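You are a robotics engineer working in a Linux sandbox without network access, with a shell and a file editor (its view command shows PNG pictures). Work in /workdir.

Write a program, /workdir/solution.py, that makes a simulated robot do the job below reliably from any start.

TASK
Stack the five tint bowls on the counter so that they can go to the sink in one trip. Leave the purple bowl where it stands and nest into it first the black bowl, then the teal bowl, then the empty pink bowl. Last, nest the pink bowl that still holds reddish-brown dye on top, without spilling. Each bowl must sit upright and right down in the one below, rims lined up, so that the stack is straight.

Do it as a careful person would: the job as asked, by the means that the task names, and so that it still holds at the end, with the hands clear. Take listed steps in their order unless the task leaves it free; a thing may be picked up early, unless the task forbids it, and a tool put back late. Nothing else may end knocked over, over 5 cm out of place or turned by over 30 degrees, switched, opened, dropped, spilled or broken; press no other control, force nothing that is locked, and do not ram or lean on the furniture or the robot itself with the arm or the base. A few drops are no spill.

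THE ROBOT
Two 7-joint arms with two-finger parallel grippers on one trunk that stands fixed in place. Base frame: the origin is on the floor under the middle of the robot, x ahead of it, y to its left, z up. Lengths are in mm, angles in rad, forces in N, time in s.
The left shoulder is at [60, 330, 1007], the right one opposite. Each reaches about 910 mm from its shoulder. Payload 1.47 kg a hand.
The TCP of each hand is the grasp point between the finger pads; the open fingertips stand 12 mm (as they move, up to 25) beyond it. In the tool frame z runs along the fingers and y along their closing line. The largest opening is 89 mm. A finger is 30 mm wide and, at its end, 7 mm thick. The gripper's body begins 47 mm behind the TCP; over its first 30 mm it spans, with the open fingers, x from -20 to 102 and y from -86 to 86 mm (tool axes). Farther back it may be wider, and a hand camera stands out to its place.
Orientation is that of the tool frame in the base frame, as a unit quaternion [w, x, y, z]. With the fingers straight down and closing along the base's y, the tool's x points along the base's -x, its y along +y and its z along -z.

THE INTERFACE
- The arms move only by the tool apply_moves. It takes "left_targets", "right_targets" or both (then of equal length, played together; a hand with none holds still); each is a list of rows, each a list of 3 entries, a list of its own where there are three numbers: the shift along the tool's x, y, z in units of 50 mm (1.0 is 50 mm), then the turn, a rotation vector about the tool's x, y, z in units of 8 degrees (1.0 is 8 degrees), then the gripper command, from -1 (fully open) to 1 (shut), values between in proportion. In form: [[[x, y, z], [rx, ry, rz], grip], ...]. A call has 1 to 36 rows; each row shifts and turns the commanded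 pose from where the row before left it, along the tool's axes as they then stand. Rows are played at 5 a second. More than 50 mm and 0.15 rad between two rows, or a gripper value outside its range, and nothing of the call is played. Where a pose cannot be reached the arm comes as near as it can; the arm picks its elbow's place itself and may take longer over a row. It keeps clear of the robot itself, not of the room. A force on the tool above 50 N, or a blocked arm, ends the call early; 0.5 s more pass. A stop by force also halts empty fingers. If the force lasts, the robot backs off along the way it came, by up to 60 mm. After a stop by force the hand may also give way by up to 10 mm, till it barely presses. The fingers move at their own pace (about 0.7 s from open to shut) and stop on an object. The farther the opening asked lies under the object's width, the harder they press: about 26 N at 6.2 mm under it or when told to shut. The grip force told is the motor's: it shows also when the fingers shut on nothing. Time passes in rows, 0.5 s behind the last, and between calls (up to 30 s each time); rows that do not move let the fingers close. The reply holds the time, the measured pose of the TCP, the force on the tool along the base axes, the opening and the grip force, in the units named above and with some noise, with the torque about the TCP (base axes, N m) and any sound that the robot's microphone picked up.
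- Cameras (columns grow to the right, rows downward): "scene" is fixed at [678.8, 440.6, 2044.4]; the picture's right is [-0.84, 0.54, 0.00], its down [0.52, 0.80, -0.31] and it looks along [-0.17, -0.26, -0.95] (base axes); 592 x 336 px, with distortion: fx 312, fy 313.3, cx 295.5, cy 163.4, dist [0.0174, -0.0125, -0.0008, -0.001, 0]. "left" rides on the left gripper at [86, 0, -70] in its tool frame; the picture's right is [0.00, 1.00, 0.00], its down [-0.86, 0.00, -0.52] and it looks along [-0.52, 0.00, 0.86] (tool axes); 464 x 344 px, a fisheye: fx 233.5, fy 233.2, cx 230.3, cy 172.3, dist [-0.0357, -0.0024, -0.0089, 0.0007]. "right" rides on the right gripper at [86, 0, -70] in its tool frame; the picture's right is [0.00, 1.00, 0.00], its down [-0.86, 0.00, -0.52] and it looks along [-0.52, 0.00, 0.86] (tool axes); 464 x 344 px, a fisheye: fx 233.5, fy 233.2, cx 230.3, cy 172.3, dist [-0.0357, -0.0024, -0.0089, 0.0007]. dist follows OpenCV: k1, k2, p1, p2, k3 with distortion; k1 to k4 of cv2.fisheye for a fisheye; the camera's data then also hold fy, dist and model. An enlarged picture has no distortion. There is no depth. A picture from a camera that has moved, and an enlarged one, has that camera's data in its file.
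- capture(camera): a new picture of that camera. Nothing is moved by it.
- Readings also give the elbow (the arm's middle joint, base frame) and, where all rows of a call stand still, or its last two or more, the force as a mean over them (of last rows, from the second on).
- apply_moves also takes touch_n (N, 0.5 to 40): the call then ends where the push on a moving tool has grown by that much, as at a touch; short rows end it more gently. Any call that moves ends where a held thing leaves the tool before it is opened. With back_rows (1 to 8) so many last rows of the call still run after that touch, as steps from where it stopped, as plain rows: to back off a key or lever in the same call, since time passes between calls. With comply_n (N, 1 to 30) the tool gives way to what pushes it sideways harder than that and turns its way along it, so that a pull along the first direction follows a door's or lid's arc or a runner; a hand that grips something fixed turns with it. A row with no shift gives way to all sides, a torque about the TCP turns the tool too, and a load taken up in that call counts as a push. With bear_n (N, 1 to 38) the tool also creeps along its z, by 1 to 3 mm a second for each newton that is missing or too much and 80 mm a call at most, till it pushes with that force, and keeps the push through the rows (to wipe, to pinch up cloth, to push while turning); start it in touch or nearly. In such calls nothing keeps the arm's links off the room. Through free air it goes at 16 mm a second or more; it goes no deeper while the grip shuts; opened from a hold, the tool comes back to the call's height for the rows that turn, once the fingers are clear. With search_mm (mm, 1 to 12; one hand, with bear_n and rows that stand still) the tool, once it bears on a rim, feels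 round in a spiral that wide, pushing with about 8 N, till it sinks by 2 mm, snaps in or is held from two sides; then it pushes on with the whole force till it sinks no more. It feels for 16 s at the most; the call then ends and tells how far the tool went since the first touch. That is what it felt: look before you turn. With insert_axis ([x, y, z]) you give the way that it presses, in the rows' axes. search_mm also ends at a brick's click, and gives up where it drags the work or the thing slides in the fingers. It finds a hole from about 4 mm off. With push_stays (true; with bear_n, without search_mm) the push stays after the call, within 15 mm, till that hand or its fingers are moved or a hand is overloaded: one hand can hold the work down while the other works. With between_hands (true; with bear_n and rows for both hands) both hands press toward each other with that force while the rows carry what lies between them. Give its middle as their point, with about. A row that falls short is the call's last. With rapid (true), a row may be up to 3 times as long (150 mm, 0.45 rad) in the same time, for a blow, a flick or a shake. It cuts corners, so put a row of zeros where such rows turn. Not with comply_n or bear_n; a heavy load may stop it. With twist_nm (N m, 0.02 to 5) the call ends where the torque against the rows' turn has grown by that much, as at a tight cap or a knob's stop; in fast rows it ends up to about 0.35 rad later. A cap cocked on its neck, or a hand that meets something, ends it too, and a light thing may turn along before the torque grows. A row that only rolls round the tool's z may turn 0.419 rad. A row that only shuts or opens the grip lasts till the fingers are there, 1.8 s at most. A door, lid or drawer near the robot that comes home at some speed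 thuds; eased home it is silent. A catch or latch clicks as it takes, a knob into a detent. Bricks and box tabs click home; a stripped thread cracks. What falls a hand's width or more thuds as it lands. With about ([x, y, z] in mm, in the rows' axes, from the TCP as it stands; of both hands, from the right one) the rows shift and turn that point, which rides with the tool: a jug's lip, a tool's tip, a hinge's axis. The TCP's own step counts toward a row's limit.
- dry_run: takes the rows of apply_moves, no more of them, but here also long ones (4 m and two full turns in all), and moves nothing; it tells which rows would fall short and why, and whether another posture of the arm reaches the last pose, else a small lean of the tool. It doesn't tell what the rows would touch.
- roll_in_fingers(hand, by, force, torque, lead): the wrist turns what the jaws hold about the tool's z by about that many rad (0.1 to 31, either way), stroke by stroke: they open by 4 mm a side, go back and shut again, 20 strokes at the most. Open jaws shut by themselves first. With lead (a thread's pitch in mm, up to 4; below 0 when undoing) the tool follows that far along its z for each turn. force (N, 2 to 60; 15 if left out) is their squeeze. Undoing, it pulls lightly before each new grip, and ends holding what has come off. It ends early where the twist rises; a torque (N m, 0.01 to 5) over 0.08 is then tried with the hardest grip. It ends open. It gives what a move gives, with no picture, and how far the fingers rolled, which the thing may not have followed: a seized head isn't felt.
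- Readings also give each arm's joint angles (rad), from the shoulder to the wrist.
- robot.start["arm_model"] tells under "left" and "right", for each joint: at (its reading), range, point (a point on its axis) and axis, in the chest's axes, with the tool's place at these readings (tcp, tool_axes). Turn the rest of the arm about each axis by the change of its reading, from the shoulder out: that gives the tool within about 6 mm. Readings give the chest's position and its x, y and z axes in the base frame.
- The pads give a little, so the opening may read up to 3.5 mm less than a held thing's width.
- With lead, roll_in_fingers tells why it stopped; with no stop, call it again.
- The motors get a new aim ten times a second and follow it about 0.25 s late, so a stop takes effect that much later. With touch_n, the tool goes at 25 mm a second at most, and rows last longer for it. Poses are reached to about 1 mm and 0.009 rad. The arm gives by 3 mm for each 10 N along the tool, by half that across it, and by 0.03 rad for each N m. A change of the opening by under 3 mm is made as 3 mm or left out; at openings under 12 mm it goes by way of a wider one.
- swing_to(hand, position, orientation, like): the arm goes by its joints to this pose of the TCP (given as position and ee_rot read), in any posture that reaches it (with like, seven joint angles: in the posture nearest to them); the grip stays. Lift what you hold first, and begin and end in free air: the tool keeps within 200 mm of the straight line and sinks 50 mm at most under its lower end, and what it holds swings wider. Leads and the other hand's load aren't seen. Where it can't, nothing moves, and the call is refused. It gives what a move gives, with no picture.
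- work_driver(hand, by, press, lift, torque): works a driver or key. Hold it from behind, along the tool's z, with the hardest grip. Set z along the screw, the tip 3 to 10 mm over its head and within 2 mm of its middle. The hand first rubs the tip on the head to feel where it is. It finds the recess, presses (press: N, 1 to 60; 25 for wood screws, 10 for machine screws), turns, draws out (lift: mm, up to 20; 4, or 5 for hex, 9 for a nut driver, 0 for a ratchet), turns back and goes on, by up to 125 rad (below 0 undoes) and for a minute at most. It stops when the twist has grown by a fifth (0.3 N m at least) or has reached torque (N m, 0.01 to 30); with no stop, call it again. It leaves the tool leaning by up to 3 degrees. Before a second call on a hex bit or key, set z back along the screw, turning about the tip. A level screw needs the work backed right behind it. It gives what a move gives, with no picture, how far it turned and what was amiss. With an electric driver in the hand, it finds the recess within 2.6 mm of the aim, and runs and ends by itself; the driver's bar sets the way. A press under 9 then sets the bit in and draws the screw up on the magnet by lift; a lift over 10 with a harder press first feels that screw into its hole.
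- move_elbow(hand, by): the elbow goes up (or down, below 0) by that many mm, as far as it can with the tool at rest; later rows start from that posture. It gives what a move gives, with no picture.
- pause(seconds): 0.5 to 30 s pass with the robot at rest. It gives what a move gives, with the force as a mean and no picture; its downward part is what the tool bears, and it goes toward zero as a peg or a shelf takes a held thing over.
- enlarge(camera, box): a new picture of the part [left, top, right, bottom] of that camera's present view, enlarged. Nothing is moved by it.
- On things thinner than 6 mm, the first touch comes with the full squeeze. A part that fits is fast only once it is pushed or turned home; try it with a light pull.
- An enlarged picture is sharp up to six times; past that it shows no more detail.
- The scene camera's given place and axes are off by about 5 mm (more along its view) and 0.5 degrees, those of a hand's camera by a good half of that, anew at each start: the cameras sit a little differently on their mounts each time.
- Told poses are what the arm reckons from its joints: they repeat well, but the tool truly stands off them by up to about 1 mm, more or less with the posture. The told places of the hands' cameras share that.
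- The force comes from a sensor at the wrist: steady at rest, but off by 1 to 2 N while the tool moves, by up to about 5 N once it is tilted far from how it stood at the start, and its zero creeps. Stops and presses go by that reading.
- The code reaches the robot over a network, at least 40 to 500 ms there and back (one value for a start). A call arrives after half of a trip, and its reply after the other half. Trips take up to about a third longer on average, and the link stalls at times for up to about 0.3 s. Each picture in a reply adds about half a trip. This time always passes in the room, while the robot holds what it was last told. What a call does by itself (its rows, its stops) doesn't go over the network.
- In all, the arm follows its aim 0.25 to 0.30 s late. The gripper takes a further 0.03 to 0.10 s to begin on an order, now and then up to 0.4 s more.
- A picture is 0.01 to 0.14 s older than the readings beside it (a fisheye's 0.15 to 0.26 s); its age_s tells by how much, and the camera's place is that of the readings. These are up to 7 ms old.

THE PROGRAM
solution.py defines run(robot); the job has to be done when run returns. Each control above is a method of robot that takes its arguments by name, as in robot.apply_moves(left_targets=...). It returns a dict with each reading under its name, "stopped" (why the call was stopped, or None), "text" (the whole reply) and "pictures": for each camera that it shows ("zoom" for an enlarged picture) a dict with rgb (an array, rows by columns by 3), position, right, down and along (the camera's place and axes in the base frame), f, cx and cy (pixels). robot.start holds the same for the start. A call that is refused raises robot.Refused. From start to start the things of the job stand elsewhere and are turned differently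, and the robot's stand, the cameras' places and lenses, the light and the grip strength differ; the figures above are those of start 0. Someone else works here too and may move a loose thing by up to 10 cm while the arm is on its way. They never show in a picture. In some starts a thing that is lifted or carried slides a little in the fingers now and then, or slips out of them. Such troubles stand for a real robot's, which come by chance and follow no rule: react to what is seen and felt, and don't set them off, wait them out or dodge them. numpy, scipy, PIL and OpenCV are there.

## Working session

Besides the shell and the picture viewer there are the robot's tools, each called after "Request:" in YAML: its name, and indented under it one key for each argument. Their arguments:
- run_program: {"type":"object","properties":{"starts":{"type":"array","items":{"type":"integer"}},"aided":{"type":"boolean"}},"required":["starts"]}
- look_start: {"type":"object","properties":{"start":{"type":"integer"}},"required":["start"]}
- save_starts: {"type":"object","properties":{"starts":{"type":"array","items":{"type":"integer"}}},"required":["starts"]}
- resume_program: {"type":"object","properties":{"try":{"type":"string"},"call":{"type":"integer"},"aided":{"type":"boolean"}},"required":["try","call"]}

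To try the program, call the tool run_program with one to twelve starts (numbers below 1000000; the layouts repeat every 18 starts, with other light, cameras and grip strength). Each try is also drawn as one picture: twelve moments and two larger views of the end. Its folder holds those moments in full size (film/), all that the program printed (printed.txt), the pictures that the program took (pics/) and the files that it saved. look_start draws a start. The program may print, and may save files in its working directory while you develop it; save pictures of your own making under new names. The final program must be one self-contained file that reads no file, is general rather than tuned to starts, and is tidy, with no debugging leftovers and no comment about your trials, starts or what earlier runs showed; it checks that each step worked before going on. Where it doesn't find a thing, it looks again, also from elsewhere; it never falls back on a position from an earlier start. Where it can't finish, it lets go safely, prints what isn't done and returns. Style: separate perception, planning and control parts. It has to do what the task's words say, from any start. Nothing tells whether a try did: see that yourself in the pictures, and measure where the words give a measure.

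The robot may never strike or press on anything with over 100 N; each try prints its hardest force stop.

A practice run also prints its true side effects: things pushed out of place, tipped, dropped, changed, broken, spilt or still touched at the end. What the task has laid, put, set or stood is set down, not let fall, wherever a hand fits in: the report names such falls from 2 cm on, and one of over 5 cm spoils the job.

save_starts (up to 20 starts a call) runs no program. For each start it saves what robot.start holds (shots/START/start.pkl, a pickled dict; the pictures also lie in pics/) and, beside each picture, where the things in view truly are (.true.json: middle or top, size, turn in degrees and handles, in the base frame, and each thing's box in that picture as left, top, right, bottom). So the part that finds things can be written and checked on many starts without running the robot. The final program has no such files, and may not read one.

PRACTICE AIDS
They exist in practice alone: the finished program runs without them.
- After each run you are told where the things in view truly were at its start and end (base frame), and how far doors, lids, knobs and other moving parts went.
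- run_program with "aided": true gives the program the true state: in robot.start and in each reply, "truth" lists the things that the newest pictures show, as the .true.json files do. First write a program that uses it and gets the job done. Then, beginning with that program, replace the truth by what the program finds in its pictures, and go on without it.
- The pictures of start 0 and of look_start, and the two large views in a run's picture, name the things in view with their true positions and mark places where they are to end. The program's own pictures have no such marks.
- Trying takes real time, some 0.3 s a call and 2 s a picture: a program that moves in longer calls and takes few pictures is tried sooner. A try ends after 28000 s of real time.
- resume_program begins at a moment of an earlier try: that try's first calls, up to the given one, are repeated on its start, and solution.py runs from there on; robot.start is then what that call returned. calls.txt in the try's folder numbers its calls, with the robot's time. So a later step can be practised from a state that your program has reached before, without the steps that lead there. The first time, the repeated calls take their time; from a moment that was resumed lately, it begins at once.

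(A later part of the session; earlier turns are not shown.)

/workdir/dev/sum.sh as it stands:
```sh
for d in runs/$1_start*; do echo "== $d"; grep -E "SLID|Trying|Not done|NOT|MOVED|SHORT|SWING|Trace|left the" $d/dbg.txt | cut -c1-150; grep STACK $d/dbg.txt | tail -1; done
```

```bash
cd /workdir && ls dev && wc -l dev/p*.py && sh dev/sum.sh 015
```

```text
aid.py
aided_job.py
base.py
build.sh
cam.py
dbg.py
diag1.py
ed.py
follow_rows.pkl
mont.py
mounts.pkl
p0_geometry.py
p1_vision.py
p2_planning.py
p3_arm.py
p4_job.py
qmargin.py
replay.py
showpics.py
sum.sh
t_bundle.py
t_common.py
t_disc.py
t_fit.py
t_follow.py
t_held.py
t_held2.py
t_held3.py
t_held4.py
t_plan.py
t_show.py
t_update.py
x_depth.py
  145 dev/p0_geometry.py
  516 dev/p1_vision.py
  273 dev/p2_planning.py
  113 dev/p3_arm.py
  315 dev/p4_job.py
 1362 total
== runs/015_start19
      SWING left [ 0.   0.2 -0.   1.3  0.   1.7 -0. ] 73.9
      MOVED? black left [2.7 2.5 0. ] 0 black err [ 0.4 -0.5 -0.8] -2.6 tilt 0.0/0
      SWING left [ 0.   0.2  0.   1.3 -0.   1.7 -0. ] 109.1
   hold SLID black err [-0.6  0.2 -1.3] -0.4 tilt 1.6/2 lean 46.9 z 86.5
      SWING right [ 0.   0.2 -0.1  1.3  0.   1.6 -0. ] 154.1
   hold SLID teal err [ 0.  -1.2 -1.8] 0.8 tilt 2.9/2 lean 48.0 z -12.5
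      stop: stopped in row 6 (right hand): the held thing left the tool; [ 590.3 -227.5 1003.1] [0.  0.3 0. ] 0.0
!! Trying again: the right arm was stopped: stopped in row 6 (right hand): the held thing left the tool; the commanded pose is now the measured one.
      MOVED? teal right [-14.1 -56.1   0. ] 9 teal err [ 1.   0.5 -0.8] 0.1 tilt 0.0/0
      SWING right [-0.   0.2  0.   1.3 -0.   1.7  0. ] 182.5
      SWING left [ 0.1  0.2 -0.1  1.3  0.   1.7 -0. ] 231.2
      SWING left [ 0.   0.2 -0.   1.3  0.   1.7 -0. ] 264.0
      SWING left [ 0.   0.2 -0.   1.3  0.   1.7 -0. ] 314.2
      SWING right [ 0.   0.2 -0.   1.3  0.   1.7  0. ] 323.9
      SHORT right [-0.6  0.9  0.3  0.4  0.2  2.  -1.9] ['right hand out of reach, approached as far as the arm can: row 24 (row 24: the arm is stretch
      SHORT right [-0.6  0.9  0.3  0.4  0.2  2.  -1.9] ['right hand out of reach, approached as far as the arm can: row 1 (row 1: the arm is stretched
      SWING right [-0.   0.2  0.   1.3 -0.   1.7  0. ] 333.5
      SHORT right [-0.5  0.8  0.1  0.6  0.3  1.9 -1.9] ['right hand out of reach, approached as far as the arm can: row 23 (row 23: the arm is stretch
!! Trying again: the right arm fell short of its aim.
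      SHORT right [-0.5  0.9  0.1  0.4  0.4  2.  -1.9] ['right hand out of reach, approached as far as the arm can: row 2 (row 2: the arm is stretched
      SWING right [-0.   0.2  0.   1.3  0.   1.7  0. ] 351.9
      MOVED? dye right [3.  1.3 0. ] 0 dye err [ 0.1 -0.2 -0.8] -1.4 tilt 0.0/0
      SWING right [-0.1  0.2  0.1  1.3 -0.   1.6  0. ] 386.2
   STACK [('purple', [0.0, 0.0, 0.0], 0), ('black', [-0.0, 0.1, 14.0], 1), ('teal', [-1.3, -0.4, 27.0], 3), ('pink', [-1.3, -0.6, 42.0], 3), ('dye', [-1.8, -1.4, 56.0], 1)]
== runs/015_start20
      SWING left [ 0.   0.2 -0.   1.3  0.   1.7 -0. ] 82.8
      MOVED? black left [ 1.4 -2.9  0. ] 0 black err [ 1.3 -1.8 -0.5] 3.4 tilt 0.0/0
      SWING left [-0.   0.2  0.   1.3 -0.   1.7  0. ] 123.2
   hold SLID black err [-0.  -0.4 -1.6] -0.2 tilt 1.5/2 lean 46.7 z 18.9
   hold SLID black err [-1.1 -0.5 -2.9] -0.6 tilt 2.0/3 lean 48.8 z 35.7
   hold SLID black err [-0.2 -0.4 -2.4] -0.1 tilt 1.8/3 lean 50.5 z 85.2
      SWING right [-0.1  0.2  0.1  1.3 -0.   1.7  0. ] 185.8
      SWING right [ 0.   0.2 -0.   1.3  0.   1.7 -0. ] 223.9
      SWING left [ 0.1  0.2 -0.1  1.3  0.   1.7 -0. ] 282.2
      SWING right [ 0.   0.2 -0.   1.3  0.   1.7  0. ] 343.6
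   hold SLID dye err [-3.5 -0.1  2. ] 0.5 tilt 1.8/0 lean 46.4 z 74.1
   hold SLID dye err [ 0.3  0.2 -1.1] 0.7 tilt 1.8/1 lean 44.9 z 19.9
   STACK [('purple', [0.0, 0.0, 0.0], 0), ('black', [0.2, -0.6, 13.0], 2), ('teal', [-0.6, -0.3, 27.0], 2), ('pink', [-0.3, -0.6, 42.0], 1), ('dye', [-0.0, -1.1, 56.0], 0)]
== runs/015_start21
      SWING left [ 0.   0.2 -0.   1.3  0.   1.7 -0. ] 74.7
      SWING right [ 0.   0.2 -0.   1.3  0.   1.6 -0. ] 124.7
      MOVED? teal right [2.9 3.  0. ] 0 teal err [-1.3  0.  -0.8] 2.2 tilt 0.0/0
      SWING right [-0.   0.2  0.   1.3 -0.   1.7  0. ] 169.1
   hold SLID teal err [-1.5  1.3 -0.5] 0.0 tilt 1.6/2 lean 46.6 z 12.8
   hold SLID teal err [-2.6 -0.2 -1.5] -0.1 tilt 2.0/3 lean 48.3 z 84.8
   hold SLID teal err [-1.7 -0.5 -2.8] -0.1 tilt 2.8/4 lean 51.4 z 83.5
      SWING left [ 0.   0.2 -0.   1.3  0.   1.7  0. ] 217.1
   hold SLID pink err [-2.4 -0.4 -1.3] -0.8 tilt 2.7/2 lean 47.4 z -26.5
   hold SLID pink err [-0.6 -0.5 -0.9] -0.9 tilt 1.7/3 lean 46.0 z 14.9
   hold SLID pink err [-0.5 -1.3 -1.2] -0.5 tilt 1.1/3 lean 45.1 z 13.6
   hold SLID pink err [ 0.9 -2.7 -1.3] -0.5 tilt 2.5/4 lean 42.4 z 14.5
   hold SLID pink err [-0.7 -1.1 -0.5] 0.2 tilt 4.7/5 lean 37.8 z 14.3
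   hold SLID pink err [-0.8 -0.4 -1.2] -0.1 tilt 1.2/2 lean 36.6 z 13.6
!! Trying again: the pink bowl doesn't go down into the stack.
      SWING left [ 0.   0.2 -0.   1.3  0.   1.7 -0. ] 334.8
   hold SLID pink err [-1.5 -0.8 -3.5] 0.3 tilt 3.1/4 lean 48.1 z -9.7
      stack NOT seen scene purple err [-1.4  1.6 -0.8] -0.2 tilt 0.0/?
      SWING left [ 0.   0.2 -0.   1.3  0.   1.7 -0. ] 390.9
      SWING right [ 0.   0.2 -0.   1.3  0.   1.7  0. ] 425.9
      SHORT right [ 0.1  0.9 -0.1  0.3 -0.3  2.   0.1] ['right hand out of reach, approached as far as the arm can: row 5 (row 5: the arm is stretched
      SWING right [-0.   0.2  0.   1.3 -0.   1.7  0. ] 466.1
   STACK [('purple', [0.0, 0.0, 0.0], 0), ('black', [0.4, -0.6, 14.0], 2), ('teal', [-0.7, -0.7, 26.0], 3), ('pink', [-0.6, -1.6, 42.0], 2), ('dye', [-0.4, -1.8, 56.0], 1)]
== runs/015_start22
      SWING left [-0.   0.2  0.   1.3 -0.   1.7  0. ] 73.8
      SWING left [-0.1  0.2  0.1  1.3 -0.   1.7  0. ] 108.1
      SWING right [-0.   0.2  0.   1.3 -0.   1.7  0. ] 153.5
      SWING right [-0.   0.2  0.1  1.3 -0.   1.7  0. ] 185.8
   hold SLID teal err [-0.4 -0.7 -3.6] -0.7 tilt 3.8/4 lean 48.7 z 17.5
      SWING left [ 0.   0.2 -0.1  1.3  0.   1.7 -0. ] 238.3
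      MOVED? pink left [-1.3  2.8  0. ] 0 pink err [-0.5 -0.4 -0.6] 0.7 tilt 0.0/0
      SWING left [ 0.1  0.2 -0.1  1.3  0.   1.7 -0. ] 269.7
   hold SLID pink err [-4.1  0.4 -1.9] -0.3 tilt 5.0/6 lean 50.2 z -6.3
      SWING left [ 0.   0.2 -0.   1.3  0.   1.7  0. ] 317.2
      SWING right [ 0.   0.2 -0.   1.3  0.   1.7 -0. ] 326.6
      MOVED? dye right [ 1.8 -2.8  0. ] 0 dye err [ 1.8 -0.5 -0.6] 0.3 tilt 0.0/0
   hold SLID dye err [ 0.7 -1.1 -1.9] 0.5 tilt 1.5/0 lean 46.4 z -41.8
   STACK [('purple', [0.0, 0.0, 0.0], 0), ('black', [-0.8, 0.4, 13.0], 2), ('teal', [-1.2, 0.1, 27.0], 2), ('pink', [-1.3, 0.4, 41.0], 3), ('dye', [-2.0, -0.1, 55.0], 2)]
== runs/015_start23
      SWING left [ 0.   0.2 -0.   1.3  0.   1.7 -0. ] 71.6
      SWING left [-0.   0.2  0.   1.3 -0.   1.7 -0. ] 109.0
      MOVED? teal left [ 10.2 -16.6   0. ] 0 teal err [ 10.2 -17.5  -0.9] -0.0 tilt 0.0/0
      stack NOT seen scene purple err [ 2.1 -0.5 -0.9] 0.2 tilt 0.0/?
      MOVED? teal scene [-9.9 16.9  0. ] 1 teal err [ 0.3 -0.6 -0.9] 0.8 tilt 0.0/0
      SWING left [ 0.   0.2 -0.   1.3  0.   1.7 -0. ] 154.0
      SWING right [-0.   0.2  0.   1.3  0.   1.7  0. ] 188.9
      SWING left [-0.1  0.2  0.1  1.3 -0.   1.7  0. ] 237.3
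      SWING left [ 0.   0.2 -0.   1.3 -0.   1.7  0. ] 271.8
      SWING right [-0.1  0.2  0.1  1.3 -0.   1.7  0. ] 320.2
      SHORT right [-0.4  0.9 -0.   0.4  0.4  1.9 -0.2] ['right hand out of reach, approached as far as the arm can: row 7 (row 7: the arm is stretched
      SHORT right [-0.4  0.9 -0.   0.4  0.4  1.9 -0.2] ['right hand out of reach, approached as far as the arm can: row 1 (row 1: the arm is stretched
      SWING right [-0.   0.2  0.   1.3 -0.   1.7  0. ] 326.6
      SHORT right [-0.4  0.9  0.   0.4  0.3  1.9 -0.2] ['right hand out of reach, approached as far as the arm can: row 7 (row 7: the arm is stretched
!! Trying again: the right arm fell short of its aim.
      SHORT right [-0.4  0.9  0.   0.4  0.3  1.9 -0.2] ['right hand out of reach, approached as far as the arm can: row 2 (row 2: the arm is stretched
      SWING right [-0.   0.2  0.   1.3  0.   1.7  0. ] 340.2
      SHORT right [-0.4  0.9 -0.   0.3  0.3  2.  -0.2] ['right hand out of reach, approached as far as the arm can: row 7 (row 7: the arm is stretched
      SHORT right [-0.4  0.9 -0.   0.4  0.3  1.9 -0.2] ['right hand out of reach, approached as far as the arm can: row 1 (row 1: the arm is stretched
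      SWING right [ 0.   0.2 -0.   1.3  0.   1.7 -0. ] 345.0
      SHORT right [-0.3  0.9 -0.   0.4  0.4  1.9 -0.2] ['right hand out of reach, approached as far as the arm can: row 7 (row 7: the arm is stretched
!! Trying again: the right arm fell short of its aim.
      SHORT right [-0.4  0.9  0.   0.4  0.3  1.9 -0.2] ['right hand out of reach, approached as far as the arm can: row 2 (row 2: the arm is stretched
      SWING right [-0.   0.2  0.   1.3 -0.   1.7  0. ] 357.4
      SHORT right [-0.4  0.9  0.   0.3  0.3  2.  -0.2] ['right hand out of reach, approached as far as the arm can: row 7 (row 7: the arm is stretched
      SHORT right [-0.4  0.9  0.   0.4  0.3  1.9 -0.2] ['right hand out of reach, approached as far as the arm can: row 1 (row 1: the arm is stretched
      SWING right [-0.   0.2  0.   1.3 -0.   1.7  0. ] 362.7
      SHORT right [-0.4  0.9  0.   0.4  0.3  1.9 -0.2] ['right hand out of reach, approached as far as the arm can: row 7 (row 7: the arm is stretched
!! Trying again: the right arm fell short of its aim.
      SHORT right [-0.4  0.9  0.   0.4  0.3  1.9 -0.2] ['right hand out of reach, approached as far as the arm can: row 2 (row 2: the arm is stretched
      SWING right [-0.   0.2  0.   1.3  0.   1.6 -0. ] 374.9
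      SWING right [-0.   0.2  0.   1.3 -0.   1.7  0. ] 407.8
   STACK [('purple', [0.0, 0.0, 0.0], 0), ('black', [-0.3, -0.6, 14.0], 2), ('teal', [-0.3, -0.4, 27.0], 1), ('pink', [-1.0, -0.9, 42.0], 0), ('dye', [-1.0, -1.1, 56.0], 1)]
== runs/015_start25
      SWING left [ 0.   0.2 -0.   1.3  0.   1.7  0. ] 79.5
!! Trying again: the black bowl isn't as it was seen before.
      SWING left [-0.   0.2  0.   1.3 -0.   1.7  0. ] 111.7
      SHORT left [ 0.5  0.9 -0.   0.4 -0.3  1.9  0.2] ['left hand out of reach, approached as far as the arm can: row 3 (row 3: the arm is stretched; 
      SWING left [ 0.   0.2 -0.   1.3  0.   1.7  0. ] 153.4
   hold SLID black err [-1.6 -1.5 -2.8] -0.2 tilt 2.6/3 lean 47.2 z 13.2
      SWING right [-0.   0.2  0.   1.3 -0.   1.6  0. ] 215.3
      SHORT right [ 0.5  0.9 -0.   0.3 -0.4  2.   0.2] ['right hand out of reach, approached as far as the arm can: row 4 (row 4: the arm is stretched
      SWING right [ 0.   0.2 -0.   1.3  0.   1.7 -0. ] 259.1
      SWING left [-0.   0.2  0.   1.3 -0.   1.7 -0. ] 311.4
      SWING right [ 0.   0.2 -0.   1.3  0.   1.7 -0. ] 369.2
   hold SLID dye err [ 0.1  0.5 -2.7] 0.1 tilt 1.7/2 lean 46.6 z 19.9
   hold SLID dye err [ 1.4  2.5 -2.1] -0.2 tilt 1.8/2 lean 45.0 z 14.4
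   STACK [('purple', [0.0, 0.0, 0.0], 0), ('black', [0.0, 0.5, 13.0], 1), ('teal', [-0.6, -0.3, 27.0], 3), ('pink', [-0.8, -0.6, 42.0], 4), ('dye', [-1.2, -1.9, 56.0], 2)]
== runs/015_start27
      SWING left [ 0.   0.2 -0.   1.3  0.   1.7  0. ] 79.8
      SHORT left [ 0.5  0.9 -0.   0.4 -0.3  1.9 -0. ] ['left hand out of reach, approached as far as the arm can: row 5 (row 5: the arm is stretched; 
      SWING left [ 0.   0.2 -0.   1.3 -0.   1.7  0. ] 124.3
   hold SLID black err [-1.6  3.2 -2.6] -0.4 tilt 7.2/8 lean 52.1 z 4.9
!! Trying again: the black bowl has swung down in the fingers.
      MOVED? black left [  8.4 -12.8   0. ] 0 black err [0.1 0.3 0.5] -0.1 tilt 0.0/0
      SWING left [-0.   0.2  0.   1.3 -0.   1.7  0. ] 176.2
   hold SLID black err [-0.8  2.3 -1.4] 0.1 tilt 3.0/4 lean 48.5 z 23.1
      stack NOT seen scene purple err [1.1 0.5 0.5] -0.3 tilt 0.0/?
      SWING left [ 0.   0.2 -0.1  1.3  0.   1.7 -0. ] 229.6
      SWING right [-0.1  0.2  0.1  1.3 -0.   1.7  0. ] 272.3
      SWING right [ 0.   0.2 -0.   1.3  0.   1.7  0. ] 311.2
      SWING left [-0.1  0.2  0.1  1.3 -0.   1.7  0. ] 367.9
      SWING left [-0.   0.2  0.   1.3  0.   1.7  0. ] 407.8
!! Trying again: the pink bowl has swung down in the fingers.
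      SWING left [ 0.   0.2 -0.1  1.3  0.   1.7 -0. ] 463.9
      SWING right [ 0.   0.2 -0.1  1.3  0.   1.7 -0. ] 522.2
      SWING right [-0.1  0.2  0.1  1.3 -0.   1.7  0. ] 556.0
   hold SLID dye err [-0.9 -0.1  1.3] 0.5 tilt 1.9/2 lean 46.8 z -12.7
   STACK [('purple', [0.0, 0.0, 0.0], 0), ('black', [-0.4, -0.3, 14.0], 2), ('teal', [0.4, -0.4, 27.0], 0), ('pink', [0.2, -0.6, 42.0], 2), ('dye', [0.4, -0.3, 56.0], 0)]
== runs/015_start28
      SWING left [ 0.   0.2 -0.   1.3  0.   1.7  0. ] 76.1
      SWING right [-0.   0.2  0.   1.3 -0.   1.7  0. ] 129.9
      SWING left [ 0.   0.2 -0.   1.3  0.   1.7 -0. ] 180.2
      MOVED? pink left [-0.3  3.2  0. ] 0 pink err [ 0.2  0.6 -0.1] -1.7 tilt 0.0/0
      SWING left [-0.   0.2  0.   1.3 -0.   1.7  0. ] 214.8
      SWING right [-0.   0.2  0.   1.3 -0.   1.7  0. ] 268.4
      MOVED? dye right [-0.1 -3.6  0. ] 0 dye err [ 1.3 -0.3 -0.1] 1.5 tilt 0.0/0
   STACK [('purple', [0.0, 0.0, 0.0], 0), ('black', [0.3, 0.6, 13.0], 1), ('teal', [0.4, 0.7, 28.0], 2), ('pink', [0.2, 0.4, 41.0], 1), ('dye', [-0.2, 1.1, 56.0], 1)]
== runs/015_start29
      SWING left [ 0.   0.2 -0.   1.3  0.   1.7 -0. ] 73.3
      SHORT left [ 0.5  0.9  0.   0.4 -0.4  2.   0.2] ['left hand out of reach, approached as far as the arm can: row 4 (row 4: the arm is stretched; 
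      SWING left [ 0.   0.2 -0.1  1.3  0.   1.7 -0. ] 113.8
      SWING right [-0.   0.2  0.1  1.3 -0.   1.7  0. ] 156.1
      stack NOT seen scene purple err [-0.8 -0.4 -0.6] -0.7 tilt 0.0/?
      SWING right [ 0.   0.2 -0.   1.3  0.   1.7 -0. ] 207.2
      SWING left [ 0.   0.2 -0.   1.3  0.   1.7 -0. ] 216.8
      SWING left [ 0.   0.2 -0.   1.3  0.   1.7 -0. ] 245.3
   hold SLID pink err [-4.1  2.6 -5.2] 0.1 tilt 9.4/10 lean 54.2 z -18.5
   hold SLID pink err [ 0.8  1.3 -3.7] 0.4 tilt 2.1/3 lean 56.4 z 68.0
      SWING right [ 0.   0.2 -0.   1.3  0.   1.7  0. ] 293.0
      SHORT right [ 0.1  0.9 -0.2  0.4 -0.2  1.9  0.2] ['right hand out of reach, approached as far as the arm can: row 3 (row 3: the arm is stretched
      SWING right [ 0.1  0.2 -0.1  1.3  0.   1.7 -0. ] 330.7
   hold SLID dye err [-0.7  2.  -0.1] 0.3 tilt 1.5/1 lean 46.1 z -37.0
   STACK [('purple', [0.0, 0.0, 0.0], 0), ('black', [-0.3, 0.4, 14.0], 0), ('teal', [-0.3, -0.4, 27.0], 2), ('pink', [-0.2, -0.1, 42.0], 1), ('dye', [-0.8, -0.4, 56.0], 1)]
== runs/015_start32
      SWING left [ 0.   0.2 -0.   1.3  0.   1.7  0. ] 73.4
      SWING left [-0.   0.2  0.1  1.3 -0.   1.7  0. ] 106.5
      SWING right [0.  0.2 0.  1.3 0.  1.7 0. ] 156.8
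      SWING left [ 0.   0.2 -0.   1.3  0.   1.7  0. ] 203.8
      SWING right [-0.   0.2  0.   1.3 -0.   1.7  0. ] 259.4
   STACK [('purple', [0.0, 0.0, 0.0], 0), ('black', [0.3, 0.7, 14.0], 1), ('teal', [0.1, -0.2, 27.0], 3), ('pink', [0.3, -0.3, 42.0], 1), ('dye', [0.1, -1.2, 56.0], 0)]
== runs/015_start33
      SWING left [ 0.   0.2 -0.   1.3  0.   1.6 -0. ] 73.1
      SWING left [ 0.   0.2 -0.   1.3 -0.   1.7  0. ] 106.2
      SWING right [ 0.   0.2 -0.   1.3  0.   1.7 -0. ] 151.5
      SWING right [-0.   0.2  0.   1.3  0.   1.6  0. ] 192.2
      MOVED? purple right [10.   9.4  0. ] 0 purple err [ 8.   9.  -0.7] 0.4 tilt 0.0/?
      MOVED? purple scene [-9.2 -8.   0. ] 0 purple err [-1.2  1.  -0.7] -0.0 tilt 0.0/?
      SWING left [ 0.   0.2 -0.   1.3 -0.   1.7  0. ] 236.9
      SWING left [-0.   0.2  0.1  1.3 -0.   1.7  0. ] 270.8
      stack NOT seen scene purple err [-0.6  0.1 -0.7] -0.0 tilt 0.0/?
      SWING left [-0.   0.2  0.   1.3  0.   1.7  0. ] 317.8
!! Trying again: the pink bowl has moved.
      stack NOT seen scene purple err [-0.6  0.1 -0.7] -0.0 tilt 0.0/?
      SWING left [-0.   0.2  0.   1.3 -0.   1.7  0. ] 334.1
!! Trying again: the pink bowl has moved.
      stack NOT seen scene purple err [-0.6  0.1 -0.7] -0.0 tilt 0.0/?
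      SWING left [-0.   0.2  0.   1.3  0.   1.7 -0. ] 352.1
!! Trying again: the pink bowl has moved.
      stack NOT seen scene purple err [-0.6  0.1 -0.7] -0.0 tilt 0.0/?
      SWING left [-0.   0.2  0.   1.3 -0.   1.7  0. ] 370.6
!! Trying again: the pink bowl has moved.
      stack NOT seen scene purple err [-0.6  0.1 -0.7] -0.0 tilt 0.0/?
      SWING left [-0.   0.2  0.   1.3 -0.   1.7  0. ] 388.7
!! Trying again: the pink bowl has moved.
      stack NOT seen scene purple err [-0.6  0.1 -0.7] -0.0 tilt 0.0/?
      SWING left [-0.   0.2  0.   1.3 -0.   1.6  0. ] 407.0
!! Trying again: the pink bowl has moved.
      stack NOT seen scene purple err [-0.6  0.1 -0.7] -0.0 tilt 0.0/?
      SWING left [-0.   0.2  0.   1.3  0.   1.7  0. ] 425.1
!! Trying again: the pink bowl has moved.
      stack NOT seen scene purple err [-0.6  0.1 -0.7] -0.0 tilt 0.0/?
      SWING left [-0.   0.2  0.   1.3 -0.   1.7  0. ] 443.2
!! Trying again: the pink bowl has moved.
      stack NOT seen scene purple err [-0.6  0.1 -0.7] -0.0 tilt 0.0/?
      SWING left [ 0.   0.2 -0.   1.3  0.   1.7  0. ] 461.4
!! Trying again: the pink bowl has moved.
      stack NOT seen scene purple err [-0.6  0.1 -0.7] -0.0 tilt 0.0/?
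      SWING left [-0.   0.2  0.   1.3 -0.   1.7  0. ] 479.8
!! Trying again: the pink bowl has moved.
!! Not done: the pink bowl couldn't be nested. Still to nest: pink, dye.
   STACK [('purple', [0.0, 0.0, 0.0], 0), ('black', [-0.3, -0.4, 13.0], 2), ('teal', [-0.2, -0.2, 28.0], 1)]
== runs/015_start34
      SWING left [ 0.   0.2 -0.   1.3  0.   1.7 -0. ] 71.7
   hold SLID black err [-2.2  1.2 -1.6] 0.3 tilt 2.0/2 lean 46.5 z 20.8
      SWING right [ 0.   0.2 -0.   1.3  0.   1.7 -0. ] 119.7
      SWING right [-0.   0.2  0.1  1.3 -0.   1.7  0. ] 153.7
      SWING left [ 0.   0.2 -0.   1.3  0.   1.7  0. ] 196.2
      MOVED? pink left [-0.2  3.5  0. ] 0 pink err [-0.5 -0.3 -0.4] -1.2 tilt 0.0/0
   hold SLID pink err [-3.8 -0.7 -3.1] -0.3 tilt 5.7/5 lean 50.7 z -24.7
      SWING right [ 0.   0.2 -0.   1.3  0.   1.7 -0. ] 248.8
   hold SLID dye err [-5.1  3.3  6.5] -0.0 tilt 2.5/0 lean 44.6 z 81.5
   hold SLID dye err [-0.4  0.3 -0.4] 0.7 tilt 2.9/2 lean 44.4 z 81.5
   STACK [('purple', [0.0, 0.0, 0.0], 0), ('black', [-0.6, -0.7, 14.0], 2), ('teal', [-1.0, -1.5, 27.0], 2), ('pink', [-1.0, -1.9, 42.0], 2), ('dye', [-0.8, -1.4, 56.0], 0)]
```

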